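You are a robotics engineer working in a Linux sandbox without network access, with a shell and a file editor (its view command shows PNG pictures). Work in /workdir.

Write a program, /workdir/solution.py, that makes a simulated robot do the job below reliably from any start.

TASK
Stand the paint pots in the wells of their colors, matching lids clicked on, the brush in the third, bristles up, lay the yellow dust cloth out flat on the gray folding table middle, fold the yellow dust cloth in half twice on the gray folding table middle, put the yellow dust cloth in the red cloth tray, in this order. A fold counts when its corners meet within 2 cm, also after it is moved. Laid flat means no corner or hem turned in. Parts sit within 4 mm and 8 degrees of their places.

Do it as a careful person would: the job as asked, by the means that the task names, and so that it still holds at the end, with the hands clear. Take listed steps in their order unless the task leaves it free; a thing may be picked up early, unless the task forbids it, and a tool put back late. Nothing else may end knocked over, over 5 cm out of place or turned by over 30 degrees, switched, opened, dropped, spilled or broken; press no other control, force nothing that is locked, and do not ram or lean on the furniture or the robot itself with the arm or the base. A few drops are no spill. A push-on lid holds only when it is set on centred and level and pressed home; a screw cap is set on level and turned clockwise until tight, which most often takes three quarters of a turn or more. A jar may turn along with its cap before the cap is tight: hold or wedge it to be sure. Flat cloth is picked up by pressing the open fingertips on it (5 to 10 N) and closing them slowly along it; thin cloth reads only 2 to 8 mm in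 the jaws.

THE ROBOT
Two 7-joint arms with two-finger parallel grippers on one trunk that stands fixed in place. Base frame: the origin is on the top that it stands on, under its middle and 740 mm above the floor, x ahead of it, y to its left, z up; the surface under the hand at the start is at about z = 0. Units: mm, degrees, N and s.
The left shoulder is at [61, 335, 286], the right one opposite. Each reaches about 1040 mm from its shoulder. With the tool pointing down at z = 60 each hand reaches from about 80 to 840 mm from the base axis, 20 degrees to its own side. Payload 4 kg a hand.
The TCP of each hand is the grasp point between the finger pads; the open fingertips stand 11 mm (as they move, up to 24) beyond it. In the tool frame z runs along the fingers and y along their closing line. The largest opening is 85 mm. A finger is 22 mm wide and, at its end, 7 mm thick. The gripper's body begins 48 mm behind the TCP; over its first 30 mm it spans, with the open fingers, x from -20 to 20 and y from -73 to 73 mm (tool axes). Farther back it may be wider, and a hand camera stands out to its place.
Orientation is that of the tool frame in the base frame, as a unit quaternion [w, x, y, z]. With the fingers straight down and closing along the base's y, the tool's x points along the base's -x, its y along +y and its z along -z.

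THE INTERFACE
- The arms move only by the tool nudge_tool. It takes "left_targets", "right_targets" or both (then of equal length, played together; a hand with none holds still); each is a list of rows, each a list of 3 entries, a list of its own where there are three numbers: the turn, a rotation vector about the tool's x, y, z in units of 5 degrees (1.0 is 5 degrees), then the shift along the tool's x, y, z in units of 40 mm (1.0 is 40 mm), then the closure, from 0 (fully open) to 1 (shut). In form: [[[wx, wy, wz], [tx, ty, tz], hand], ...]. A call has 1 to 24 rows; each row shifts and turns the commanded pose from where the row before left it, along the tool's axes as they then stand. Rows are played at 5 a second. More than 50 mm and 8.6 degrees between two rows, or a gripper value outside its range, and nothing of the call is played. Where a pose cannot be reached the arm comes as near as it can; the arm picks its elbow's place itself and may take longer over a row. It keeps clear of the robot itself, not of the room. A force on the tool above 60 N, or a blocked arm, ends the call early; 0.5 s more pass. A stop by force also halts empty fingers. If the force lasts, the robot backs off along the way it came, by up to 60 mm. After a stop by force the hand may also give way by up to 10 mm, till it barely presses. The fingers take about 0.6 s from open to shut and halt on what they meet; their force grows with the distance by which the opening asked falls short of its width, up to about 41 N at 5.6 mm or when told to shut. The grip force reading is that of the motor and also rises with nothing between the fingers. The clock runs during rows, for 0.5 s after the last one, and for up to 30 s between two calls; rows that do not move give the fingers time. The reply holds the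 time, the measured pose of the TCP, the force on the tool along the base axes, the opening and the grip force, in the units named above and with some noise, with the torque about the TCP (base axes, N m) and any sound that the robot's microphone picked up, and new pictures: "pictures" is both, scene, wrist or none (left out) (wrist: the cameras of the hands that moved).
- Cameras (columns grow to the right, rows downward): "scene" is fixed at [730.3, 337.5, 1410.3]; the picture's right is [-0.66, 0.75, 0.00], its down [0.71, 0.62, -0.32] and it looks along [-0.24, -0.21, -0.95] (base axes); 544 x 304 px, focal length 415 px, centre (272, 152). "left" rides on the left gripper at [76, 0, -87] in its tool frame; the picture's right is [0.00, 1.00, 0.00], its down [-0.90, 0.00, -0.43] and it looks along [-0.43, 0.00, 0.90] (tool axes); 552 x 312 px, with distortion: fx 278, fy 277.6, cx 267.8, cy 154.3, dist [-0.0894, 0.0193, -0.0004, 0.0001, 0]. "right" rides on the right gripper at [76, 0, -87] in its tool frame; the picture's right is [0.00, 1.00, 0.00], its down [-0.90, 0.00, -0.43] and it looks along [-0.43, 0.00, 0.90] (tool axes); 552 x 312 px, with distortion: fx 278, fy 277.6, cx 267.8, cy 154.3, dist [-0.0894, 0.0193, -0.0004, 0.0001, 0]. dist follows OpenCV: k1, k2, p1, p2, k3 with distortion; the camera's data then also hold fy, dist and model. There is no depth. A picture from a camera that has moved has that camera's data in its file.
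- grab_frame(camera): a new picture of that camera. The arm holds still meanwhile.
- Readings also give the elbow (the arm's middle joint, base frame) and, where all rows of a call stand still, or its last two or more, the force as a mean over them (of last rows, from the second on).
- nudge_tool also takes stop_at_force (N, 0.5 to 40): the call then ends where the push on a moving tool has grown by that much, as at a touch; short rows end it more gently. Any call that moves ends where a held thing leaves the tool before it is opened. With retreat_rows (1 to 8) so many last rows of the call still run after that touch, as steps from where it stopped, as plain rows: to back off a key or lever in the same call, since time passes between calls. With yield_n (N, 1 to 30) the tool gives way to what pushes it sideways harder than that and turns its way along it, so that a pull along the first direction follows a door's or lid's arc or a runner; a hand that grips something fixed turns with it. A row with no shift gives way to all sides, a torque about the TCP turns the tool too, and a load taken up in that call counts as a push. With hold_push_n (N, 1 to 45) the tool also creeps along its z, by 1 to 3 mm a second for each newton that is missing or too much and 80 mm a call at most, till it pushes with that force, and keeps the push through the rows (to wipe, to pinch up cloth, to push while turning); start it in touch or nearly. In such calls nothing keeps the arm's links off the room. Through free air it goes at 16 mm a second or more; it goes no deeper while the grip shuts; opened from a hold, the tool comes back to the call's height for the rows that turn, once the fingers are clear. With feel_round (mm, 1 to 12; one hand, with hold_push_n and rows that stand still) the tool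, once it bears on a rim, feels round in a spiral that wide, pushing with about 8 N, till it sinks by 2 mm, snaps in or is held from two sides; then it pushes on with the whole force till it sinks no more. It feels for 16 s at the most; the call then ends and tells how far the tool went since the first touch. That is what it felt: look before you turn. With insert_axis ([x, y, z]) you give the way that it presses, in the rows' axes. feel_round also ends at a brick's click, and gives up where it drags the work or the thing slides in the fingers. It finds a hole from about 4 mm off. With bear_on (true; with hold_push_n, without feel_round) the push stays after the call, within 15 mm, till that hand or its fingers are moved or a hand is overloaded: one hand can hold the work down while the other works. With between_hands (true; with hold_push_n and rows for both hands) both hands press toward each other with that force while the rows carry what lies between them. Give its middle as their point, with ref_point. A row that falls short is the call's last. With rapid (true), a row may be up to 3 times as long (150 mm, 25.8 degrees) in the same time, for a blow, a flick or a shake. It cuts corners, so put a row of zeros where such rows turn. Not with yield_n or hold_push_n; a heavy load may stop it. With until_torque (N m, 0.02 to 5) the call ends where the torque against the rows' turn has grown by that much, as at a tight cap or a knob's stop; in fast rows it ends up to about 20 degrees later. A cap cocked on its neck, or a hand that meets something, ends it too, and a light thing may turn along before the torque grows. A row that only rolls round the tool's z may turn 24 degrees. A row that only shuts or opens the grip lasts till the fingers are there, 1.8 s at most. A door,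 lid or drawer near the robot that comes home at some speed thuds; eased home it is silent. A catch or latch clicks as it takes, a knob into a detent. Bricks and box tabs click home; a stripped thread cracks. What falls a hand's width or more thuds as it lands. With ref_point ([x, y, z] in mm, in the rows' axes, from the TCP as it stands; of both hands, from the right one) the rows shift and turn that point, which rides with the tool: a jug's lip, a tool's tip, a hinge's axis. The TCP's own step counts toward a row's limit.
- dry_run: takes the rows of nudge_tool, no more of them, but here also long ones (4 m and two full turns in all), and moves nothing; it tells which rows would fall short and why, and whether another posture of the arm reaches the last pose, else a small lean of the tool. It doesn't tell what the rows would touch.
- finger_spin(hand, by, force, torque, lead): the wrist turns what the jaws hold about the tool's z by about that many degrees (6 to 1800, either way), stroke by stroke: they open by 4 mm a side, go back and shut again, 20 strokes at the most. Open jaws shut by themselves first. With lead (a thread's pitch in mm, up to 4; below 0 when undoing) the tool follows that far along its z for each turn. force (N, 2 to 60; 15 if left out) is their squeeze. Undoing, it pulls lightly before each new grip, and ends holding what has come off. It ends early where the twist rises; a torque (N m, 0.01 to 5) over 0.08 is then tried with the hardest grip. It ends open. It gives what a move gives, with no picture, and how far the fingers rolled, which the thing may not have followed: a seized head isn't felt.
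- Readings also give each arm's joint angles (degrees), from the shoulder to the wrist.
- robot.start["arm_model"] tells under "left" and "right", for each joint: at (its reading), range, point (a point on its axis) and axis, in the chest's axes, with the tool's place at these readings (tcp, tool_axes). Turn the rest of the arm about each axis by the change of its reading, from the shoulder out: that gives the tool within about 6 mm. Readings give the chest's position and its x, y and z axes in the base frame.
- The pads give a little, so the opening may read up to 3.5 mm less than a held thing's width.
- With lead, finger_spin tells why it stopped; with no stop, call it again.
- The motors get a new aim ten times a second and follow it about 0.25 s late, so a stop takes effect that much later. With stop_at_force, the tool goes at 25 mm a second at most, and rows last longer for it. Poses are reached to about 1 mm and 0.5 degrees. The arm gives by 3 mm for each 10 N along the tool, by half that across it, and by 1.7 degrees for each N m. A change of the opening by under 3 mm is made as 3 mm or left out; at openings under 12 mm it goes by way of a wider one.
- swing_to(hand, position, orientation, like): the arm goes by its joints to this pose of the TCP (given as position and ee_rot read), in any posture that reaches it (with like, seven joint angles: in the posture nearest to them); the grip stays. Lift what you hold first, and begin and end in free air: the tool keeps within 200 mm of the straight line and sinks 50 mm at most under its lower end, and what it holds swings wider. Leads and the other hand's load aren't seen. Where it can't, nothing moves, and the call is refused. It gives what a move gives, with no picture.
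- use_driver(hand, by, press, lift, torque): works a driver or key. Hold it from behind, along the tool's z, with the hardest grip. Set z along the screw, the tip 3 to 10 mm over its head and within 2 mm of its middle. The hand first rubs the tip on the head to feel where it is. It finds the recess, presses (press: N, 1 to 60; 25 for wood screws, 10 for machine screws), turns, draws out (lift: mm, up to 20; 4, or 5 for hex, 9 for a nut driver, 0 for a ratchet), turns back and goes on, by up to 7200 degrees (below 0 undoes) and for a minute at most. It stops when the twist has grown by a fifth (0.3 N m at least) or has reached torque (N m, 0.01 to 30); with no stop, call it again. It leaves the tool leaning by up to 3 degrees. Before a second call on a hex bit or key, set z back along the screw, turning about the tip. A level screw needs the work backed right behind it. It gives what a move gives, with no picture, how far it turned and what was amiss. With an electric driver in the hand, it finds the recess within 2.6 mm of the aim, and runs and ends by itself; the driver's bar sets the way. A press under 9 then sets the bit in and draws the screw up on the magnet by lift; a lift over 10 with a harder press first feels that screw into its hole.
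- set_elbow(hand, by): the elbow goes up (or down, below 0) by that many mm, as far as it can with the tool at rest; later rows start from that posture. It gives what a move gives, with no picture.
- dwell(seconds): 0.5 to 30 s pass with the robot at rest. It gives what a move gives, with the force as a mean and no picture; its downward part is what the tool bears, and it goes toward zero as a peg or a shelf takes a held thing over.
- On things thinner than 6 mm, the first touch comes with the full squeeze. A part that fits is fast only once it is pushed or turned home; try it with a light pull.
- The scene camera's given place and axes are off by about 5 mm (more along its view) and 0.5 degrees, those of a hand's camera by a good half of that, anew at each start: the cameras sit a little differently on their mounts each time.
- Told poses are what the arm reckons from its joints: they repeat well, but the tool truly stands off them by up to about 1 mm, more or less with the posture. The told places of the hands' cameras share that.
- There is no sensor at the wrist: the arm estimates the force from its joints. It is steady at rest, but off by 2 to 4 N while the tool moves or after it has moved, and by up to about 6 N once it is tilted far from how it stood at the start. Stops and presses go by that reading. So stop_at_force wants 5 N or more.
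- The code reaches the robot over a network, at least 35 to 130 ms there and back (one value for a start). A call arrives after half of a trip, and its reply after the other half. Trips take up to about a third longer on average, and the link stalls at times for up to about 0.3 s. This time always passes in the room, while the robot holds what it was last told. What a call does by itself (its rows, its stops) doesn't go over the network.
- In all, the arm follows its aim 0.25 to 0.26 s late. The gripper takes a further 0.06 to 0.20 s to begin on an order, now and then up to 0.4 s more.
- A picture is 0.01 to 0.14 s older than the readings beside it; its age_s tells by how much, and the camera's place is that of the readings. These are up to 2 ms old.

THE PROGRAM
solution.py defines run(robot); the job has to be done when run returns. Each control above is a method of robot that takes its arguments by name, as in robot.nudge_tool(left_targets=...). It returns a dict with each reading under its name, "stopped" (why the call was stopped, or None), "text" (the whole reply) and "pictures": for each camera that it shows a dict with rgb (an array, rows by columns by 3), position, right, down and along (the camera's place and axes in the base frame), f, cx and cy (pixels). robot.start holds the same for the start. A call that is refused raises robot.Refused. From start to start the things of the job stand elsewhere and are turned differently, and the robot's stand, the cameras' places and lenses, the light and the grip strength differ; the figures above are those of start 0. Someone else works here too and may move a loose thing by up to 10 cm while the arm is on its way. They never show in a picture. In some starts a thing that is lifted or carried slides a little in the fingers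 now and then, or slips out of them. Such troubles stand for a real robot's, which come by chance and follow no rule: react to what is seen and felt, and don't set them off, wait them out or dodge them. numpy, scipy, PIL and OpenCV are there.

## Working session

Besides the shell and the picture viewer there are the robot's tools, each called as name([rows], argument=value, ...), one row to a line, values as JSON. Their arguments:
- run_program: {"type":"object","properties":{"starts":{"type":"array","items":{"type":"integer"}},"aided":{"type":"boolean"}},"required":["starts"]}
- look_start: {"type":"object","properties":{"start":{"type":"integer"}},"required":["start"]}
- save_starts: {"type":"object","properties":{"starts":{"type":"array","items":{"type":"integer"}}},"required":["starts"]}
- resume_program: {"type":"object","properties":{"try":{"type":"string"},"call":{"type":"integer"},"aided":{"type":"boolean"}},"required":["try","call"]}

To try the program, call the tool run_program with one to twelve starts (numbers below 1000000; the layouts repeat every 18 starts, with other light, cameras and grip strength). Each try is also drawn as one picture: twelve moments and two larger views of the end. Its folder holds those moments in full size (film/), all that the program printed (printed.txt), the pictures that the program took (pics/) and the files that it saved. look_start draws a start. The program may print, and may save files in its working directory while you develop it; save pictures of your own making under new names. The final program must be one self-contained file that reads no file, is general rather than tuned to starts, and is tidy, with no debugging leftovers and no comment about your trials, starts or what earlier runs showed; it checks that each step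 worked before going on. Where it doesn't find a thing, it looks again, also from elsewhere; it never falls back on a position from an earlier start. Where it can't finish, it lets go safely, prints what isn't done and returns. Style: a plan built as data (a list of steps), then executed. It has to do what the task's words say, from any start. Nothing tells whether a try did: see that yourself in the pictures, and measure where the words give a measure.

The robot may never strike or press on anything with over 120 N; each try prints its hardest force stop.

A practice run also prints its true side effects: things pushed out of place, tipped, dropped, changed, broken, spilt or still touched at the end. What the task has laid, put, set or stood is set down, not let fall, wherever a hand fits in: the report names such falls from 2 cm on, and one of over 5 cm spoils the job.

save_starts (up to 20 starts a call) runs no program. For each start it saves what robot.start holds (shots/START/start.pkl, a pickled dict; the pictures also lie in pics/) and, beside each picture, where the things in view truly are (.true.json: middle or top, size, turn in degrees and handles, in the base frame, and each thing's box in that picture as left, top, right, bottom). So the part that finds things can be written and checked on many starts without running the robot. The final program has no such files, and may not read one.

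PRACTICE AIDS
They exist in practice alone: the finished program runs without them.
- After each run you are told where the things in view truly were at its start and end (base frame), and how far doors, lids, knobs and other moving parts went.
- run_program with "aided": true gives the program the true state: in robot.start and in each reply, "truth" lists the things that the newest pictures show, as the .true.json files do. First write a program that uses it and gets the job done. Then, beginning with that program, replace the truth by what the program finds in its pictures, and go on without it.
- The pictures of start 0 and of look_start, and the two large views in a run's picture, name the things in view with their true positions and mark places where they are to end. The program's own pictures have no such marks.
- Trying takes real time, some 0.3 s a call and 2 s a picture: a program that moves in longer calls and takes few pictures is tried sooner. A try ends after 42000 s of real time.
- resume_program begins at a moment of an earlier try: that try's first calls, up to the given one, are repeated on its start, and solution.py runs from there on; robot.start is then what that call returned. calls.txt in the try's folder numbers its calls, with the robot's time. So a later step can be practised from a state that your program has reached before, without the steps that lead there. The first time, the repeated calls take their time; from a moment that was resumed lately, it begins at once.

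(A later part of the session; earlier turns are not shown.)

```bash
cd /workdir && cat src/f_sheet.py src/i_main.py src/dev.py src/dev2.py src/x13.py
```

```text
# ---------------------------------------------------------------- seeing the cloth

CLOTH = np.array([333.0, 272.0])


def fit_line(points):
    """A point on the line through these points, its direction, and how far they stray from it."""
    dx, dy, x, y = cv2.fitLine(np.float32(points), cv2.DIST_HUBER, 0.7, 0.01, 0.01)[:, 0].astype(float)
    along = np.array([dx, dy]) * np.sign(np.array([dx, dy]) @ (points[-1] - points[0]))
    return np.array([x, y]), along, float(np.std((points - (x, y)) @ across(along)))


def crossing(first, second):
    normal = across(second[1])
    return first[0] + first[1] * ((second[0] - first[0]) @ normal) / (first[1] @ normal + 1e-9)


def is_yellow(colours):
    red, blue = colours[..., 1], colours[..., 2]
    return (blue < -0.52) & (red < 0.6) & (red < -0.45 * blue)


def wings(view, hand):
    """How far a cloth that is pinched across its middle reaches to either side of the jaws: mostly, and at the most."""
    tip, line = tip_of(hand.pose)[:2], unit(axes_of(hand.pose)[:2, 1])
    out, aside, reaches = np.arange(40.0, 190), np.arange(-44.0, 45, 2), []
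    for way in (line, -line):
        places = tip + out[:, None] * way + aside[:, None, None] * across(line)
        colours, seen = view.at(np.dstack([places, np.full(places.shape[:2], 3.0)]))
        cloth = opened(is_yellow(colours) & seen, 1)
        ends = [out[row].max() for row in cloth if row.sum() > 50]
        reaches.append(np.percentile(ends, (50, 92)) if len(ends) > 4 else (math.nan, math.nan))
    return np.array(reaches)


@dataclasses.dataclass(eq=False)
class Corner:
    """A point of the outline that may be one of the cloth's corners."""
    xy: np.ndarray
    sides: tuple                # the headings in which the outline leaves it, anticlockwise and clockwise
    index: int
    trust: float


class Sheet:
    """The cloth as one picture shows it from above: its outline runs anticlockwise, a point to each mm."""

    def __init__(self, view, near, reach=330, z=2.0):
        self.grid, colours, seen = view.plan(z, near, reach, 1.0)
        self.shade = colours[..., 0]
        red, blue = colours[..., 1], colours[..., 2]
        yellow = is_yellow(colours) & seen
        sheen = (blue < -0.27) & (red < -0.5 * blue) & (red > 0) & (self.shade > 0) & seen
        sheen &= closed(yellow, 12) | closed(yellow | opened(sheen & ~yellow, 4), 5)
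        found = blobs(opened(closed(yellow | sheen, 2), 2), 2500)
        if not found:
            raise Trouble("the cloth is not in sight")
        self.mask = ndimage.binary_fill_holes(found[0])
        border = max(cv2.findContours(self.mask.astype(np.uint8), cv2.RETR_EXTERNAL, cv2.CHAIN_APPROX_NONE)[0], key=len)[:, 0]
        self.whole = ndimage.minimum_filter(seen, 9, mode="constant")[border[:, 1], border[:, 0]].mean() > 0.985
        points = ndimage.gaussian_filter1d(self.grid[border[:, 1], border[:, 0]], 1.5, axis=0, mode="wrap")
        points = points[::int(np.sign(cv2.contourArea(np.float32(points), True)))]
        run = np.r_[0, np.cumsum(np.linalg.norm(np.diff(points, axis=0), axis=1))]
        self.outline = np.array([np.interp(np.arange(run[-1]), run, column) for column in points.T]).T
        self.area, self.centre = float(self.mask.sum()), self.grid[self.mask].mean(0)

    def stretch(self, first, last):
        return self.outline.take(np.arange(first, last), 0, mode="wrap")

    def quad(self):
        """The four-sided figure that fits the outline; its first side is a long one."""
        box = rectangle(*box_round(self.outline))[::-1]
        box = np.roll(box, int(apart(box[0], box[1]) < apart(box[1], box[2])), 0)
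        lines = []
        for a, b in zip(box, np.roll(box, -1, 0)):
            along, depth = ((self.outline - a) @ np.c_[unit(b - a), across(unit(b - a))]).T
            mine = (depth < 45) & (along > 14) & (along < apart(a, b) - 14)
            lines.append(fit_line(self.outline[mine][np.argsort(along[mine])]) if mine.sum() > 20 else (a, unit(b - a)))
        return np.array([crossing(lines[i - 1], lines[i]) for i in range(4)])

    def flaws(self, size):
        """How far the outline is from a rectangle of this size, in mm: in length, in width, along its sides, at its corners."""
        quad = self.quad()
        lengths = np.linalg.norm(np.roll(quad, -1, 0) - quad, axis=1)
        sides = np.array([block(a, b, 0, 0) for a, b in zip(quad, np.roll(quad, 1, 0))])
        reach, off = np.linalg.norm(self.outline[:, None] - quad, axis=2), plan_gap(self.outline, sides).min(1)
        return np.r_[abs(lengths.reshape(2, 2) - size).max(0), off[reach.min(1) > 30].max(), max(reach.min(0).max() - 2, off.max())]

    def fits(self, size, *limits):
        return bool(np.all(self.flaws(size) < limits))

    @property
    def folded(self):
        """Whether it is small and square like a cloth that is folded."""
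        return self.area < 0.6 * np.prod(CLOTH) and self.area > 0.88 * np.prod(box_round(self.outline)[2:])

    def roughness(self, region):
        """The steepest changes of shade within a region, in per cent for each mm."""
        slopes = np.hypot(*np.gradient(cv2.GaussianBlur(self.shade, (0, 0), 1.8)))
        return 100 * float(np.percentile(slopes[region], 97)) if region.any() else math.inf

    def inside(self, margin):
        return cv2.distanceTransform(self.mask.astype(np.uint8), cv2.DIST_L2, 3) > margin

    def corners(self):
        """The outline's points that look most like a corner lying flat: sharp, square, straight-sided and smooth."""
        before, after = (np.roll(self.outline, step, 0) - self.outline for step in (14, -14))
        angles = np.degrees(np.arctan2(after[:, 0] * before[:, 1] - after[:, 1] * before[:, 0], (after * before).sum(1))) % 360
        inside, corners = self.inside(4), []
        for i in np.flatnonzero((angles == ndimage.minimum_filter1d(angles, 41, mode="wrap")) & (angles < 135)):
            first, second = fit_line(self.stretch(i - 30, i - 4)), fit_line(self.stretch(i + 5, i + 31))
            angle = 180 - wrap(bearing(second[1]) - bearing(first[1]))
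            blunt = min(apart(crossing(first, second), self.outline[i]), 8.0)
            inward = bearing(second[1] - first[1])
            rough = self.roughness(inside & (np.linalg.norm(self.grid - self.outline[i], axis=2) < 42))
            doubt = ((angle - 90) / 22) ** 2 + (max(0.0, blunt - 2) / 2.5) ** 2 + ((first[2] + second[2]) / 1.2) ** 2 \
                + min(3.0, (rough / 2.5) ** 2)
            corners.append(Corner(self.outline[i] - heading(inward) * min(blunt, 2.5),
                                  (bearing(second[1]), bearing(-first[1])), i, math.exp(-doubt / 2)))
        return sorted(corners, key=lambda corner: -corner.trust)

    def hem_end(self, index, trust, last):
        """A plain point of the outline, to stand in for the first or the last corner of a hem."""
        along = bearing(fit_line(self.stretch(index - 15, index + 16))[1]) + 90 * last
        return Corner(self.outline[index % len(self.outline)], (along, along + 90), index, trust)

    def hems(self):
        """Stretches of the outline that may each be one hem: how likely that is, its two ends, and its true length."""
        corners, round_it, hems = self.corners()[:6], len(self.outline), []
        pairs = list(itertools.permutations(corners, 2))
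        for corner, (length, trust) in itertools.product(corners[:3], ((220, 0.04), (190, 0.02), (160, 0.008))):
            pairs += [(corner, self.hem_end(corner.index + length, trust, True)),
                      (self.hem_end(corner.index - length, trust, False), corner)]
        before, after = (np.roll(self.outline, step, 0) for step in (40, -40))
        chords = (after - before) / np.linalg.norm(after - before, axis=1, keepdims=True)
        dents = ((self.outline - before) * chords[:, ::-1] * [-1, 1]).sum(1)
        for a, b in pairs:
            gap, length = apart(a.xy, b.xy), (b.index - a.index) % round_it
            if gap < 110 or length > 420:
                continue
            side = CLOTH[int(length < 305)]
            dent = max(0.0, dents.take(np.arange(a.index + 25, a.index + length - 25), mode="wrap").max() - 3)
            between = max([0.0] + [corner.trust for corner in corners if 20 < (corner.index - a.index) % round_it < length - 20])
            worth = math.sqrt(max(a.trust, 0.005) * max(b.trust, 0.005)) * min(1.0, length / 200) ** 2 \
                + 0.3 * math.exp(-((gap - side) / 16) ** 2) * (length < gap * 1.04 and a in corners and b in corners)
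            worth *= (1.0 if side == CLOTH[1] else 0.6 * math.exp(-(max(0, length - 345) / 30) ** 2)) \
                / (1 + (dent / 9) ** 2) / (1 + (between / 0.25) ** 2)
            hems.append((worth, a, b, side if min(a.trust, b.trust) > 0.1 and length > 160 else min(side, length)))
        return hems


# ---------------------------------------------------------------- the job

@dataclasses.dataclass
class Step:
    """A step of the job. Where it fails, the job goes on from the step that is named, or else from the next one."""
    words: str
    action: object
    back_to: str = None
    vital: bool = False


def make_plan(scene):
    parts, cloth = PartHandler(scene), ClothWork(scene)
    flat = "lay the cloth out flat"
    return [Step("find the things", scene.survey, "find the things", vital=True),
            *[Step(words, functools.partial(parts.fit_in, name)) for words, name in (
                ("stand the cream pot in its well", "cream pot"), ("stand the green pot in its well", "green pot"),
                ("click the cream lid on", "cream lid"), ("click the green lid on", "green lid"),
                ("stand the brush in the third well", "brush"))],
            Step(flat, cloth.lay_flat, flat, vital=True),
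            Step("fold the cloth in half", cloth.fold_once, flat, vital=True),
            Step("press the crease", cloth.press_crease, flat, vital=True),
            Step("fold the cloth in half again", cloth.fold_again, flat, vital=True),
            Step("put the cloth in the tray", cloth.stow, flat, vital=True)]


def clear_away(body):
    """Lowers whatever the hands still hold, lets go and takes them up out of the way."""
    for hand in body.hands:
        with contextlib.suppress(Trouble, body.robot.Refused):
            if hand.aim[6] < 5 and hand.opening > 0.8:
                body.play(Path(hand).up(min(-1, 20 - tip_of(hand.aim)[2]), speed=25), stop_at_force=8)
            if hand.aim[6] < 40 or tip_of(hand.aim)[2] < SAFE_HEIGHT:
                body.play(Path(hand).grip(max(44, hand.aim[6]), 3).up(max(1, SAFE_HEIGHT - tip_of(hand.aim)[2])))


def execute(plan, body, repeats=7):
    """Goes through the plan; gives the steps that are not done."""
    index, undone = 0, []
    while index < len(plan):
        step = plan[index]
        try:
            step.action()
        except (Trouble, body.robot.Refused) as trouble:
            print(f"{step.words}: {trouble}")
            clear_away(body)
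            if step.back_to and repeats:
                index, repeats = [other.words for other in plan].index(step.back_to), repeats - 1
                continue
            if step.vital:
                return undone + plan[index:]
            undone.append(step)
        index += 1
    return undone


def run(robot):
    body = Body(robot)
    undone = execute(make_plan(Scene(body)), body)
    clear_away(body)
    print("not done: " + "; ".join(step.words for step in undone) if undone else "all done")

# ---------------------------------------------------------------- DEV
import pickle, time, os, sys, traceback
np.set_printoptions(precision=1, suppress=True, linewidth=200)
_play, _swing = Body.play, Body.swing
START = int(os.getcwd().split('start')[-1].split('_')[0]) if 'start' in os.getcwd().split('/')[-1] else -1
def log(*a):
    with open('log.txt', 'a') as f: _print(*a, file=f)
_print = print
def print(*a):
    log('PRINT', *a); _print(*a)
def _state(self, h, want):
    log('    ', h.side[0], ' '.join(f'{v:.1f}' for v in h.pose), '| err', ' '.join(f'{v:.1f}' for v in (h.pose - want)[:4]), '| F', ' '.join(f'{v:.1f}' for v in h.force), '| T', ' '.join(f'{v:.2f}' for v in np.array(self.reply[h.side + '_ft_torque']) @ axes_of(h.pose)), '| q', *np.degrees(h.joints).round().astype(int))
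def _text(self):
    extra = [l for l in self.reply['text'].split('\n') if not l.startswith(('left', 'right', 'chest', 'clock', 'stopped', 'stops so'))]
    if extra: log('     TEXT', extra)
def _who(n=2):
    f, names = sys._getframe(n), []
    while f and len(names) < 3: names.append(f.f_code.co_name); f = f.f_back
    return '<'.join(names)
def _logged(self, path, **o):
    t = time.time(); want = dict(zip(path.hands, path.ends()))
    r = _play(self, path, **o)
    log(f"[{self.reply['clock']:.1f}] {_who()} rows {len(path.rows[path.hands[0]])-1} real {time.time()-t:.0f} {o or ''} {(r or '')[:110]}")
    for h in path.hands: _state(self, h, want[h])
    _text(self)
    return r
def _swung(self, hand, goal):
    t = time.time(); r = _swing(self, hand, goal)
    log(f"[{self.reply['clock']:.1f}] SWING real {time.time()-t:.0f} {r or ''}"); _state(self, hand, goal); _text(self)
    return r
_arrived = Body.arrived
def _elbowed(self, goals):
    q = {h: h.joints.copy() for h in goals}; t = self.reply['clock']; r = _arrived(self, goals)
    if t != self.reply['clock'] or not r: log(f"[{self.reply['clock']:.1f}] ELBOW", '' if r else 'ASTRAY', *[f'{h.side} {np.degrees(q[h]).round()} -> {np.degrees(h.joints).round()}' for h in goals])
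    return r
Body.play, Body.swing, Body.arrived = _logged, _swung, _elbowed
SHOTS = []
class Spy:
    """keeps every picture with the truth beside it"""
    def __init__(self, robot): self.r = robot; self.scene = None; self.tag = ''
    def __getattr__(self, n): return getattr(self.r, n)
    def grab_frame(self, camera):
        r = self.r.grab_frame(camera=camera); T = {t['name']: t for t in r.get('truth', [])}; sc = self.scene
        sh = dict(n=len(SHOTS), tag=self.tag or _who(3), camera=camera, pic=r['pictures'][camera], truth=T, opening={h.side: h.opening for h in sc.body.hands}, poses={h.side: h.pose.copy() for h in sc.body.hands},
                  mount=sc.mount.copy(), gray=sc.gray, pose=sc.hand.pose.copy(), clock=sc.body.reply['clock'])
        SHOTS.append(dict(truth=T, tag=sh['tag'])); self.tag = ''
        with open('shots.pk', 'ab') as f: pickle.dump(sh, f)
        c = T.get('yellow dust cloth')
        log('SHOT', sh['n'], sh['tag'], *(('CLOTH', np.array(c['own_corners']).astype(int).tolist(), 'open', c['lies_open'], 'top', c['top_z']) if c else ()))
        return r
def spied(robot):
    spy = Spy(robot); init = Scene.__init__
    def __init__(self, body): init(self, body); spy.scene = self
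    Scene.__init__ = __init__
    return spy
def last(name):
    return next((s['truth'][name] for s in SHOTS[::-1] if name in s['truth']), None)
class Cap(BaseException): pass
_run, _take = run, Body.take
def _capped(self, reply):
    r = _take(self, reply)
    if reply['clock'] > CAP: raise Cap()
    return r
Body.take = _capped
LAY = {}
def cloth_line(tag):
    c = SHOTS[-1]['truth'].get('yellow dust cloth')
    if not c: return f'{tag} no truth'
    C = np.array(c['own_corners']); d = lambda i, j: int(round(np.linalg.norm(C[i] - C[j])))
    D = {f'{i}{j}': d(i, j) for i, j in ((0, 3), (1, 2), (0, 1), (2, 3), (0, 2), (1, 3))}
    if max(D.values()) < 90:
        ds = f'SPREAD {max(D.values())}'
        if len(LAY.get('order', ())) == 4:
            R = C[LAY['order']]; C = R; ds += f" T{LAY['top']}"
            if 'frame' in LAY: X = ((R[:, :2] - R[1, :2]) @ LAY['frame']).round().astype(int); ds += f' OB,IT,OT-IB {X[[0, 2, 3]].tolist()}'.replace(', ', ',')
    else: ds = ' '.join(f'{k}:{v}' for k, v in D.items() if (v < 70 or min(D.values()) >= 70) and (c['lies_open'] < .8 or k not in ('02', '13')))
    return f"{tag} n{len(SHOTS) - 1} open {c['lies_open']} top {c['top_z']:.0f} z {str(C[:, 2].astype(int).tolist()).replace(' ', '')} {ds}"
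def watch(cls, name, shoot=None, show=None, before=None):
    f = getattr(cls, name)
    def g(self, *a, **k):
        if before: before(self, *a)
        r = f(self, *a, **k)
        cams = shoot(self, *a) if shoot else ()
        for cam in cams:
            self.body.robot.tag = name; self.body.robot.grab_frame(camera=cam)
        log('EV', round(self.body.reply['clock']), name, show(self, r, *a) if show else '', cloth_line('|') if cams or name == 'see' else '')
        return r
    setattr(cls, name, g)
def _sheet(self, s, *a):
    size = CLOTH if s.area > 60000 or a[0] > 400 else HALF if s.area > 34000 else QUARTER; l = s.flaws(size).round().astype(int); q = s.quad(); L = np.linalg.norm(np.roll(q, -1, 0) - q, axis=1).round().astype(int).tolist()
    return f"{'' if s.whole else 'PART '}{L} w{l[2]} c{l[3]}".replace(', ', ',')
def _at(grips):
    c = last('yellow dust cloth'); C = np.array(c['own_corners'])[:, :2] if c else np.zeros((4, 2))
    return ' '.join(f'{np.argmin(d)}@{d.min():.0f}' for g in grips for d in [np.linalg.norm(C - g.xy, axis=1)])
def _before(self, fl, force, *more):
    h = fl.hold; c = last('yellow dust cloth'); LAY['at'] = _at(h.grips) if isinstance(h, Lay) else ''
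    if not isinstance(h, Lay) and c:
        C = np.array(c['own_corners'])[:, :2]; k = fl.part(0)[0]; u = heading(fl.course - (k[5, 3] - k[0, 3])); back = [i for i in range(4) if (C[i] - C.mean(0)) @ u < 0]
        if force < 12: LAY['top'] = back
        else:
            top = LAY['top']; LAY['order'] = [i for t, b in ((1, 0), (0, 0), (0, 1), (1, 1)) for i in range(4) if (i in top) == t and (i in back) == b]
            u = heading(fl.course); toward = unit(tip_of(fl.part(0)[1][-1])[:2] - tip_of(k[-1])[:2]); LAY['frame'] = np.c_[u, toward]
_both = lambda s, fl, *a: [h.side for h in fl.keys]
_open = lambda s, r, fl, *a: str([h.opening for h in fl.keys])
watch(ClothWork, 'see', show=_sheet)
watch(ClothHandler, 'pinch', lambda s, fl, f: _both(s, fl) if isinstance(fl.hold, Lay) else (), before=_before, show=lambda s, r, fl, f: f'{"" if isinstance(fl.hold, Lay) else "F1 " if f < 12 else "F2 "}{r} {"".join(h.side[0] for h in fl.keys)} o{fl.hold.grips[0].opening:.0f} {LAY["at"]} span {fl.hold.span:.0f} cost {fl.cost:.0f} at {fl.shape.mean(0).round().astype(int)} c{fl.course:.0f}')
watch(ClothWork, 'wings', show=lambda s, r, fl: str(r.round().tolist()).replace('.0', '').replace(' ', '') + cloth_line(' |'))
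watch(ClothHandler, 'glide', lambda s, fl: _both(s, fl)[:1], show=_open)
watch(ClothHandler, 'put_back')
watch(ClothWork, 'press_side')
watch(ClothWork, 'smooth_corners')
watch(ClothHandler, 'drag', before=lambda *a: LAY.pop('frame', 0))
_out = Body.play_out
def _outed(self, path):
    r = _out(self, path); who = _who(2)
    if who.startswith('stow'):
        for h in path.hands: self.robot.tag = 'in ' + who.split('<')[0]; self.robot.grab_frame(camera=h.side)
        log('EV', who.split('<')[0], [h.opening for h in path.hands], 'LEFT' if r else '', cloth_line('|'))
    elif r: log('EV left the tool', who)
    return r
Body.play_out = _outed
def run(robot):
    vary(LIST.index(START) if START in LIST else 0)
    try: _run(spied(robot))
    except Cap: log('EV CAP'); _print('CAP')
    except Exception: log('CRASH', traceback.format_exc()); _print('CRASH')
LIST = [55, 56, 68, 71, 72, 73, 74, 75, 76, 79, 80, 88]
CAP = 800
def vary(V):
    pass
```

```bash
cd /workdir && for s in 74 75 76; do echo "=== $s"; grep "^EV\|^PRINT" runs/026_start$s/log.txt | grep -v "EV taut\|glide \[" | cut -c1-210; done
```

```text
=== 74
EV 172 see [299,156,251,218] w84 c128 | n34 open 0.36 top 57 z [1,1,1,15] 03:168 12:156 01:138 23:226 02:183 13:284
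EV 201 pinch [2.3 2.3] rl o40 2@34 3@27 span 243 cost 13 at [230 100] c-45 | n36 open 0.35 top 56 z [1,1,9,15] 03:156 12:142 01:138 23:200 02:158 13:273
EV 251 see [332,276,333,270] w2 c5 | n39 open 1.0 top 6 z [1,1,1,1] 03:335 12:331 01:271 23:272
EV 311 smooth_corners  
EV 324 see [331,275,334,271] w3 c5 | n41 open 1.0 top 6 z [1,1,1,1] 03:335 12:331 01:272 23:272
EV 347 pinch F1 [2.3 2.3] lr o54  span 243 cost 16 at [210 100] c45 
EV 347 wings [[[138,139],[141,142]],[[143,145],[148,148]]] | n43 open 0.87 top 42 z [1,1,1,1] 03:294 12:275 01:274 23:276 
EV 368 see [284,170,279,164] w3 c4 | n45 open 0.53 top 13 z [1,1,3,3] 03:8 12:10
EV 406 press_side  
EV 416 see [284,167,276,165] w2 c4 | n46 open 0.53 top 8 z [1,1,3,3] 03:7 12:10
PRINT press the crease: the first fold is not true
EV 425 see [283,167,276,164] w2 c4 | n48 open 0.53 top 8 z [1,1,3,3] 03:7 12:10
EV 440 pinch [2.] r o35 1@134 span 0 cost 0 at [240 100] c-105 | n49 open 0.47 top 40 z [1,1,1,1] 03:21 12:16
EV 489 see [297,142,341,198] w24 c28 | n51 open 0.57 top 38 z [1,1,1,1] 23:16
EV 521 pinch [2.3 2. ] rl o40 2@67 3@116 span 191 cost 14 at [230 100] c-45 | n53 open 0.51 top 49 z [1,1,1,1] 23:33
EV 559 see [319,166,289,203] w19 c22 | n56 open 0.62 top 34 z [1,1,1,1] 03:223 12:322 01:175 23:91 02:300 13:287
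EV 580 pinch [2.3 0.8] rl o40 2@33 3@75 span 243 cost 16 at [210 100] c-60 | n58 open 0.6 top 40 z [1,1,9,1] 03:223 12:295 01:172 23:85 02:275 13:292
EV 586 put_back  
EV 595 see [312,178,296,206] w14 c14 | n59 open 0.65 top 31 z [1,1,1,1] 03:236 12:317 01:172 23:87 02:292 13:307
EV 610 pinch [2.3 2. ] lr o40 2@32 3@74 span 243 cost 15 at [230 100] c-60 | n61 open 0.61 top 42 z [1,1,14,4] 03:223 12:294 01:170 23:92 02:272 13:297
EV 655 see [333,202,321,230] w23 c23 | n63 open 0.77 top 30 z [10,1,1,1] 03:261 12:332 01:251 23:135 02:384 13:289
EV 689 pinch [1.6 2.3] lr o40 0@30 1@33 span 243 cost 23 at [270  70] c30 | n65 open 0.7 top 40 z [26,7,1,1] 03:224 12:286 01:233 23:133 02:343 13:255
EV 754 see [332,273,328,274] w1 c4 | n69 open 1.0 top 8 z [1,1,1,1] 03:330 12:337 01:274 23:273
EV 797 smooth_corners  
EV CAP
=== 75
PRINT cream pot: the cream pot slipped from the fingers
EV 186 see [224,162,249,186] w79 c85 | n41 open 0.32 top 71 z [1,1,2,36] 03:138 12:152 01:134 23:201 02:177 13:249
EV 207 pinch [2.7 2.4] lr o40 2@33 3@63 span 161 cost 9 at [230  20] c-75 | n43 open 0.29 top 65 z [1,1,6,47] 03:133 12:132 01:133 23:179 02:148 13:243
EV 244 see [332,246,332,227] w7 c7 | n45 open 0.87 top 33 z [1,1,1,1] 03:332 12:330 01:227 23:240
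EV 267 pinch [2.7 2.4] lr o40 2@34 3@32 span 243 cost 9 at [250  20] c-90 | n47 open 0.86 top 40 z [1,1,8,9] 03:293 12:280 01:272 23:247
EV 305 see [329,276,332,270] w2 c4 | n50 open 1.0 top 9 z [1,1,1,1] 03:333 12:330 01:272 23:273
EV 375 smooth_corners  
EV 381 see [332,276,333,270] w2 c3 | n52 open 1.0 top 6 z [1,1,1,1] 03:334 12:332 01:272 23:273
EV 401 pinch F1 [2.4 2.7] lr o54  span 243 cost 4 at [250  80] c45 
EV 401 wings [[[144,144],[142,143]],[[143,144],[130,131]]] | n54 open 0.86 top 40 z [1,1,1,1] 03:275 12:289 01:273 23:275 
EV 423 see [280,169,278,169] w1 c6 | n57 open 0.53 top 19 z [1,1,3,3] 03:5 12:8
EV 461 press_side  
EV 469 see [279,167,277,165] w1 c3 | n58 open 0.52 top 9 z [1,1,3,3] 03:5 12:7
EV 494 pinch F2 [4.9 3.5] rl o85  span 134 cost 3 at [270  50] c60 
EV 494 wings [[[94,95],[103,103]],[[104,105],[99,100]]] | n60 open 0.37 top 57 z [1,1,3,3] 03:8 12:7 
EV 519 see [171,145,165,152] w2 c8 | n63 open 0.28 top 28 z [1,2,5,6] SPREAD 23 T[2, 3] OB,IT,OT-IB [[7,-5],[-15,-10],[-4,-6]]
EV 544 press_side  
EV 555 see [171,142,169,153] w2 c13 | n65 open 0.28 top 20 z [1,2,5,7] SPREAD 20 T[2, 3] OB,IT,OT-IB [[8,-5],[-11,-9],[6,-5]]
PRINT fold the cloth in half again: the second fold is not true
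EV 565 see [173,141,164,153] w2 c12 | n67 open 0.28 top 20 z [1,2,5,7] SPREAD 20 T[2, 3] OB,IT,OT-IB [[8,-5],[-11,-9],[6,-5]]
EV 579 pinch [1.9] r o35 2@90 span 0 cost 1 at [280  50] c90 | n68 open 0.26 top 49 z [1,2,4,25] SPREAD 41 T[2, 3] OB,IT,OT-IB [[7,-5],[-10,-9],[25,-10]]
EV 608 see [312,178,356,138] w27 c38 | n70 open 0.55 top 41 z [1,1,3,1] 03:223 12:257 01:133 23:105 02:126 13:356
EV 631 pinch [2.4 2.4] lr o40 0@57 1@31 span 191 cost 5 at [250  20] c-90 | n72 open 0.48 top 46 z [2,8,3,1] 03:192 12:232 01:152 23:113 02:98 13:340
PRINT lay the cloth out flat: the way is barred: stopped in row 5 (right hand): the arm was blocked (forearm on the other arm); the commanded pose is now the measured one
EV 676 see [234,167,283,194] w15 c15 | n75 open 0.51 top 51 z [1,1,1,1] 03:143 12:296 01:130 23:157 02:242 13:256
EV 692 pinch [2.4 2.7] rl o40 1@35 2@33 span 243 cost 10 at [270  50] c60 | n77 open 0.5 top 46 z [1,9,7,1] 03:146 12:286 01:105 23:128 02:228 13:239
EV 732 see [327,270,297,210] w35 c35 | n80 open 0.85 top 30 z [1,2,1,1] 03:310 12:290 01:269 23:274
EV 752 pinch [2.7 2.7] rl o40 0@34 1@34 span 243 cost 11 at [230  80] c-45 | n82 open 0.76 top 39 z [12,7,1,1] 03:257 12:277 01:270 23:274 02:393 13:368
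EV 786 see [294,265,333,278] w6 c11 | n85 open 0.94 top 17 z [1,2,1,1] 03:294 12:338 01:276 23:277
EV CAP
=== 76
EV 173 see [236,147,148,195] w49 c56 | n35 open 0.31 top 66 z [1,1,2,1] 03:121 12:154 01:118 23:215 02:208 13:212
EV 205 pinch [2.9 2.6] lr o40 2@34 3@50 span 150 cost 15 at [270  92] c-90 | n37 open 0.29 top 59 z [1,1,10,2] 03:150 12:136 01:116 23:197 02:183 13:231
EV 264 see [328,213,328,211] w20 c20 | n39 open 0.76 top 33 z [1,1,1,1] 03:252 12:326 01:212 23:241 02:384 13:345
EV 296 pinch [2.9 2.9] lr o40 0@34 1@34 span 243 cost 8 at [250  92] c105 | n41 open 0.74 top 40 z [13,9,1,1] 03:235 12:285 01:217 23:254 02:362 13:337
EV 340 see [324,267,334,277] w2 c4 | n44 open 1.0 top 10 z [1,1,1,1] 03:336 12:328 01:278 23:267
EV 370 pinch [2.9 2.9] lr o40 0@34 1@33 span 243 cost 8 at [270  92] c105 | n46 open 0.87 top 40 z [8,6,1,1] 03:292 12:283 01:278 23:268
EV 406 see [331,267,333,277] w1 c4 | n49 open 1.0 top 7 z [1,1,1,1] 03:336 12:335 01:279 23:267
EV 445 smooth_corners  
EV 452 see [331,266,333,277] w2 c3 | n51 open 1.0 top 7 z [1,1,1,1] 03:336 12:336 01:278 23:267
EV 474 pinch F1 [2.6 2.6] rl o54  span 242 cost 5 at [280 152] c-15 
EV 474 wings [[[134,135],[140,141]],[[131,132],[134,135]]] | n53 open 0.83 top 39 z [1,1,1,1] 03:260 12:292 01:278 23:270 
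EV 492 see [274,171,271,161] w4 c6 | n55 open 0.5 top 21 z [1,1,1,1] 12:15
EV 526 press_side  
EV 530 see [272,170,271,165] w4 c7 | n56 open 0.5 top 21 z [1,1,1,1] 12:14
EV 557 pinch F2 [3.8 4.5] rl o85  span 135 cost 4 at [220 152] c-60 
EV 557 wings [[[95,95],[101,104]],[[100,101],[100,104]]] | n58 open 0.38 top 57 z [1,3,1,1] 03:69 12:7 
EV 589 see [169,148,167,135] w2 c9 | n61 open 0.27 top 29 z [1,3,4,4] SPREAD 25 T[0, 1] OB,IT,OT-IB [[6,-4],[-12,13],[-3,-7]]
EV 616 press_side  
EV 623 see [171,152,162,134] w2 c14 | n63 open 0.27 top 20 z [1,3,4,4] SPREAD 29 T[0, 1] OB,IT,OT-IB [[4,-5],[-9,12],[12,-8]]
PRINT fold the cloth in half again: the second fold is not true
EV 635 see [170,152,162,133] w1 c13 | n65 open 0.27 top 20 z [1,3,4,4] SPREAD 29 T[0, 1] OB,IT,OT-IB [[4,-5],[-9,12],[12,-8]]
EV 665 pinch [2.6] r o35 0@90 span 0 cost 0 at [280 152] c-90 | n66 open 0.26 top 39 z [1,3,4,1] SPREAD 40 T[0, 1] OB,IT,OT-IB [[5,-5],[-9,13],[25,-9]]
EV 692 see [335,155,322,198] w26 c29 | n68 open 0.61 top 33 z [1,1,1,1] 03:337 12:240 01:211 23:170 02:400 13:274
EV 712 pinch [2.9 2.9] lr o40 3@34 0@34 span 286 cost 18 at [310 122] c-105 | n70 open 0.54 top 39 z [18,1,1,5] 03:297 12:239 01:190 23:177 02:381 13:253
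EV 742 see [332,270,329,266] w7 c7 | n72 open 0.99 top 11 z [1,1,1,1] 03:330 12:330 01:275 23:274
EV 786 smooth_corners  
EV 796 see [332,268,331,269] w5 c5 | n73 open 1.0 top 9 z [1,1,1,1] 03:333 12:331 01:274 23:275
EV CAP
```

```bash
cd /workdir && for s in 79 80 88; do echo "=== $s"; grep "^EV\|^PRINT" runs/026_start$s/log.txt | grep -v "EV taut\|glide \[" | cut -c1-210; done
```

```text
=== 79
EV 164 see [235,135,210,103] w18 c18 | n33 open 0.29 top 69 z [1,1,12,1] 03:137 12:172 01:143 23:154 02:167 13:250
EV 212 pinch [1.9 1.9] rl o40 2@33 3@34 span 173 cost 12 at [250 120] c-45 | n35 open 0.26 top 68 z [1,3,1,14] 03:141 12:168 01:143 23:120 02:147 13:245
EV 253 see [233,201,289,230] w14 c14 | n37 open 0.61 top 40 z [1,1,3,1] 03:272 12:116 01:225 23:216 02:230 13:320
EV 276 pinch [2.8 2.8] lr o40 3@34 0@33 span 243 cost 10 at [250 120] c90 | n39 open 0.6 top 41 z [5,1,2,9] 03:278 12:119 01:204 23:196 02:212 13:308
EV 316 see [330,252,278,235] w15 c22 | n41 open 0.81 top 35 z [1,1,1,1] 03:270 12:322 01:213 23:237
EV 344 pinch [2.8 2.8] lr o40 3@35 0@34 span 224 cost 12 at [290 120] c75 | n43 open 0.78 top 41 z [19,1,1,9] 03:259 12:327 01:170 23:244 02:375 13:335
EV 387 see [336,285,285,225] w11 c18 | n46 open 0.87 top 18 z [1,5,1,1] 03:292 12:323 01:196 23:275
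EV 402 pinch [2.8 2.8] rl o40 2@33 3@35 span 243 cost 10 at [230 120] c-45 | n48 open 0.78 top 40 z [1,6,7,9] 03:271 12:286 01:202 23:278 02:399 13:329
EV 440 see [332,279,328,272] w2 c13 | n51 open 1.0 top 8 z [1,1,1,1] 03:332 12:319 01:256 23:278
EV 484 smooth_corners  
EV 495 see [331,277,329,274] w2 c13 | n53 open 1.0 top 7 z [1,1,1,1] 03:333 12:319 01:260 23:278
EV 512 pinch [2.8 2.5] rl o40 2@35 3@35 span 243 cost 10 at [230 120] c-45 | n55 open 0.87 top 42 z [1,1,13,9] 03:288 12:280 01:257 23:279
EV 550 see [335,279,331,271] w2 c13 | n58 open 1.0 top 7 z [1,1,1,1] 03:335 12:321 01:257 23:278
EV 593 smooth_corners  
EV 604 see [332,277,334,274] w2 c13 | n60 open 1.0 top 6 z [1,1,1,1] 03:337 12:319 01:259 23:277
EV 621 pinch [2.8 2.8] rl o40 2@35 3@35 span 243 cost 10 at [230 120] c-45 | n62 open 0.87 top 41 z [1,1,9,9] 03:289 12:274 01:258 23:279
EV 662 see [334,278,334,273] w2 c13 | n65 open 1.0 top 6 z [1,1,1,1] 03:337 12:322 01:259 23:278
EV 704 smooth_corners  
EV 717 see [332,276,334,274] w2 c12 | n67 open 1.0 top 6 z [1,1,1,1] 03:337 12:320 01:261 23:277
EV 735 pinch [2.8 2.5] rl o40 2@34 3@35 span 243 cost 10 at [230 120] c-45 | n69 open 0.89 top 41 z [1,1,9,9] 03:290 12:277 01:261 23:279
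EV 773 see [334,278,335,272] w2 c13 | n72 open 1.0 top 6 z [1,1,1,1] 03:337 12:320 01:258 23:278
EV CAP
=== 80
PRINT green pot: the green pot slipped from the fingers
EV 182 see [247,141,243,195] w73 c117 | n37 open 0.28 top 62 z [1,3,2,1] 03:118 12:138 01:152 23:209 02:155 13:262
EV 202 pinch [2.4 2.4] rl o40 2@34 3@33 span 243 cost 10 at [230 100] c-45 | n39 open 0.25 top 59 z [1,3,9,14] 03:102 12:120 01:152 23:174 02:130 13:243
EV 235 see [336,207,322,239] w4 c11 | n41 open 0.81 top 31 z [1,1,1,2] 03:320 12:329 01:241 23:219
EV 261 pinch [2.  2.4] lr o40 0@36 1@34 span 243 cost 12 at [250  70] c90 | n43 open 0.79 top 40 z [10,8,1,2] 03:279 12:285 01:231 23:225 02:368 13:357
EV 300 see [334,273,319,273] w2 c7 | n46 open 0.99 top 13 z [1,1,1,2] 03:322 12:334 01:271 23:275
EV 322 pinch [2.4 2.4] rl o40 2@32 3@33 span 243 cost 10 at [230 100] c-45 | n48 open 0.87 top 40 z [1,1,14,8] 03:287 12:298 01:271 23:278
EV 359 see [330,277,329,272] w3 c5 | n51 open 1.0 top 7 z [1,1,1,1] 03:332 12:334 01:270 23:279
EV 404 smooth_corners  
EV 417 see [331,277,329,272] w2 c3 | n53 open 1.0 top 6 z [1,1,1,1] 03:334 12:336 01:273 23:278
EV 441 pinch F1 [2.7 2. ] lr o54  span 244 cost 16 at [200 100] c45 
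EV 441 wings [[[146,147],[141,142]],[[146,146],[131,131]]] | n55 open 0.86 top 40 z [1,1,1,1] 03:277 12:292 01:274 23:276 
EV 464 see [281,169,279,163] w1 c7 | n57 open 0.52 top 19 z [1,1,3,3] 03:5 12:5
EV 501 press_side  
EV 509 see [278,166,278,164] w1 c3 | n58 open 0.52 top 10 z [1,1,2,3] 03:3 12:5
EV 534 pinch F2 [4.4 5.1] lr o85  span 133 cost 9 at [200 100] c-45 
EV 534 wings [[[101,102],[100,101]],[[101,102],[100,102]]] | n60 open 0.37 top 57 z [1,1,3,3] 03:2 12:2 
EV 557 see [168,143,167,142] w2 c5 | n63 open 0.27 top 18 z [1,2,4,6] SPREAD 16 T[2, 3] OB,IT,OT-IB [[11,-2],[-5,-1],[-3,-1]]
EV 580 press_side  
EV 585 see [170,144,166,141] w1 c4 | n65 open 0.27 top 23 z [1,2,4,7] SPREAD 17 T[2, 3] OB,IT,OT-IB [[11,-3],[-5,-1],[3,-1]]
EV 604 drag  
EV 613 see [166,141,171,148] w1 c4 | n67 open 0.27 top 22 z [1,2,4,6] SPREAD 16 T[2, 3]
EV left the tool drag<g<slide_to_edge
EV 624 drag  
EV 628 see [164,142,171,148] w1 c4 | n68 open 0.27 top 22 z [-1,-2,1,5] SPREAD 16 T[2, 3]
EV stow [70.4]  | n69 open 0.27 top 22 z [-1,-2,1,5] SPREAD 16 T[2, 3]
EV stow [4.1]  | n70 open 0.27 top 22 z [10,12,14,14] SPREAD 16 T[2, 3]
EV stow [3.7]  | n71 open 0.1 top 255 z [248,253,255,253] SPREAD 16 T[2, 3]
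EV stow [3.7]  | n72 open 0.26 top 34 z [27,32,34,32] SPREAD 17 T[2, 3]
EV stow [32.3]  | n73 open 0.26 top 37 z [27,35,36,37] SPREAD 16 T[2, 3]
EV stow [32.3]  | n74 open 0.27 top 17 z [5,6,8,10] SPREAD 13 T[2, 3]
EV 663 see [167,144,167,138] w1 c5 | n75 open 0.27 top 17 z [5,6,8,10] SPREAD 13 T[2, 3]
PRINT all done
=== 88
PRINT green pot: the green pot slipped from the fingers
EV 173 see [247,181,177,149] w79 c79 | n37 open 0.3 top 63 z [1,1,2,10] 03:57
EV 192 pinch [2.8 0.8] rl o40 2@33 3@20 span 243 cost 11 at [230 130] c-45 | n39 open 0.28 top 60 z [2,1,9,34] 03:70 12:111 01:152 23:124 02:154 13:168
EV 196 put_back  
EV 206 see [214,152,156,167] w76 c76 | n40 open 0.32 top 60 z [2,1,1,9] 03:73 12:126 01:152 23:149 02:185 13:171
EV 225 pinch [2.8 0. ] rl o40 2@33 3@28 span 243 cost 11 at [230 130] c-45 | n42 open 0.31 top 58 z [4,1,10,12] 03:70 12:116 01:150 23:132 02:169 13:166
EV 230 put_back  
EV 240 see [216,157,159,189] w83 c83 | n43 open 0.34 top 59 z [2,1,1,8] 03:84 12:129 01:150 23:164 02:193 13:184
EV 258 pinch [2.8 0.4] rl o40 2@33 3@23 span 243 cost 11 at [230 130] c-45 | n45 open 0.31 top 58 z [3,1,9,31] 03:83 12:117 01:150 23:139 02:171 13:176
EV 263 put_back  
EV 274 see [211,157,161,192] w83 c83 | n46 open 0.33 top 59 z [2,1,1,4] 03:86 12:131 01:150 23:167 02:196 13:185
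EV 292 pinch [2.8 2. ] rl o40 2@33 3@20 span 243 cost 11 at [230 130] c-45 | n48 open 0.3 top 57 z [2,1,8,29] 03:96 12:119 01:150 23:146 02:173 13:190
EV 343 see [330,273,334,272] w2 c8 | n51 open 1.0 top 12 z [1,1,2,12] 03:326 12:326 01:275 23:265
EV 388 smooth_corners  
EV 399 see [331,273,335,273] w2 c6 | n53 open 1.0 top 10 z [1,1,2,10] 03:328 12:328 01:275 23:266
EV 419 pinch F1 [2.4 2.4] rl o54  span 243 cost 3 at [240  70] c-15 
EV 419 wings [[[143,144],[140,141]],[[144,146],[145,146]]] | n55 open 0.89 top 41 z [1,1,2,10] 03:284 12:290 01:273 23:268 
EV 441 see [278,170,273,169] w2 c7 | n58 open 0.51 top 16 z [1,1,1,1] 03:26 12:5
EV 476 press_side  
EV 480 see [278,169,274,166] w1 c6 | n59 open 0.52 top 8 z [2,2,1,1] 03:26 12:5
EV 506 pinch F2 [3.6 4.8] rl o85  span 136 cost 2 at [240 130] c-105 
EV 506 wings [[[95,95],[103,105]],[[99,102],[96,97]]] | n61 open 0.38 top 57 z [2,1,1,1] 03:24 12:11 
EV 533 see [170,141,170,143] w3 c6 | n64 open 0.27 top 22 z [8,1,1,8] SPREAD 35 T[0, 1] OB,IT,OT-IB [[26,-23],[21,-9],[9,-27]]
EV 555 press_side  
EV 558 see [174,147,172,153] w6 c19 | n65 open 0.29 top 27 z [3,4,1,3] SPREAD 46 T[0, 1] OB,IT,OT-IB [[27,-24],[24,-6],[29,-36]]
PRINT fold the cloth in half again: the second fold is not true
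EV 567 see [166,143,177,155] w10 c23 | n67 open 0.29 top 27 z [3,4,1,3] SPREAD 46 T[0, 1] OB,IT,OT-IB [[27,-24],[24,-6],[29,-36]]
EV 581 pinch [5.6] r o35 3@90 span 0 cost 1 at [260 100] c-105 | n68 open 0.27 top 36 z [8,4,1,19] SPREAD 76 T[0, 1] OB,IT,OT-IB [[30,-22],[25,-7],[56,-49]]
EV 610 see [343,121,330,114] w24 c37 | n70 open 0.43 top 37 z [1,1,2,10] 23:57
EV 628 pinch [2.8 2.8] rl o40 0@64 2@70 span 243 cost 11 at [230 130] c-45 | n72 open 0.4 top 54 z [5,1,1,16] 03:327 12:205 01:157 23:107 02:362 13:178
EV 663 see [328,89,315,266] w20 c22 | n75 open 0.59 top 28 z [1,11,1,10] 03:325 12:215 01:187 23:186 02:365 13:139
EV 688 pinch [2.  2.4] lr o40 3@27 0@32 span 304 cost 26 at [290 220] c135 | n77 open 0.55 top 40 z [9,11,1,13] 03:317 12:255 01:177 23:215 02:381 13:139
EV 735 see [333,269,330,259] w6 c10 | n81 open 0.97 top 11 z [1,1,6,10] 03:327 12:325 01:270 23:268
EV 772 smooth_corners  
EV 790 see [332,269,331,263] w6 c8 | n84 open 0.98 top 10 z [1,1,3,10] 03:325 12:330 01:273 23:270
EV CAP
```

```bash
cd /workdir && ls runs | sed 's/_start.*//' | uniq -c; for d in runs/008* runs/009*; do echo $d; ls -la --time-style=full-iso $d | head -12; tail -3 $d/calls.txt; done 2>/dev/null | head -70
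```

```text
      1 002
      1 003
      4 004
     12 005
     12 006
     12 007
      1 008
      1 009
     12 010
     12 011
     12 012
     12 013
     12 014
     12 015
     12 016
     12 017
     12 018
     12 019
     12 020
     12 021
     12 022
     12 023
     12 024
     12 025
     12 026
runs/008_start12
total 1012
drwxr-xr-x   2 agent agent    4096 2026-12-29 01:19:37.023730958 +0000 .
drwxr-xr-x 250 agent agent   12288 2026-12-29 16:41:29.429246939 +0000 ..
-rw-r--r--   1 agent agent      63 1970-01-01 00:00:00.000000000 +0000 calls.txt
-rw-r--r--   1 agent agent 1007226 1970-01-01 00:00:00.000000000 +0000 film.png
-rw-r--r--   1 agent agent      20 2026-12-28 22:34:57.226861440 +0000 printed.txt
-rw-r--r--   1 agent agent     167 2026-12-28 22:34:18.930906868 +0000 solution.py
2 7.9 s dwell
3 10.5 s dwell
4 13.1 s dwell
runs/009_start10
total 964
drwxr-xr-x   2 agent agent   4096 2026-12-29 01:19:37.019730958 +0000 .
drwxr-xr-x 250 agent agent  12288 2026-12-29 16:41:29.429246939 +0000 ..
-rw-r--r--   1 agent agent     63 1970-01-01 00:00:00.000000000 +0000 calls.txt
-rw-r--r--   1 agent agent 955370 1970-01-01 00:00:00.000000000 +0000 film.png
-rw-r--r--   1 agent agent     20 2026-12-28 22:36:26.706040866 +0000 printed.txt
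-rw-r--r--   1 agent agent    167 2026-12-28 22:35:54.204692334 +0000 solution.py
2 7.8 s dwell
3 10.3 s dwell
4 12.9 s dwell
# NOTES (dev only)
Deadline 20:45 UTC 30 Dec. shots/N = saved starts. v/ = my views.
```

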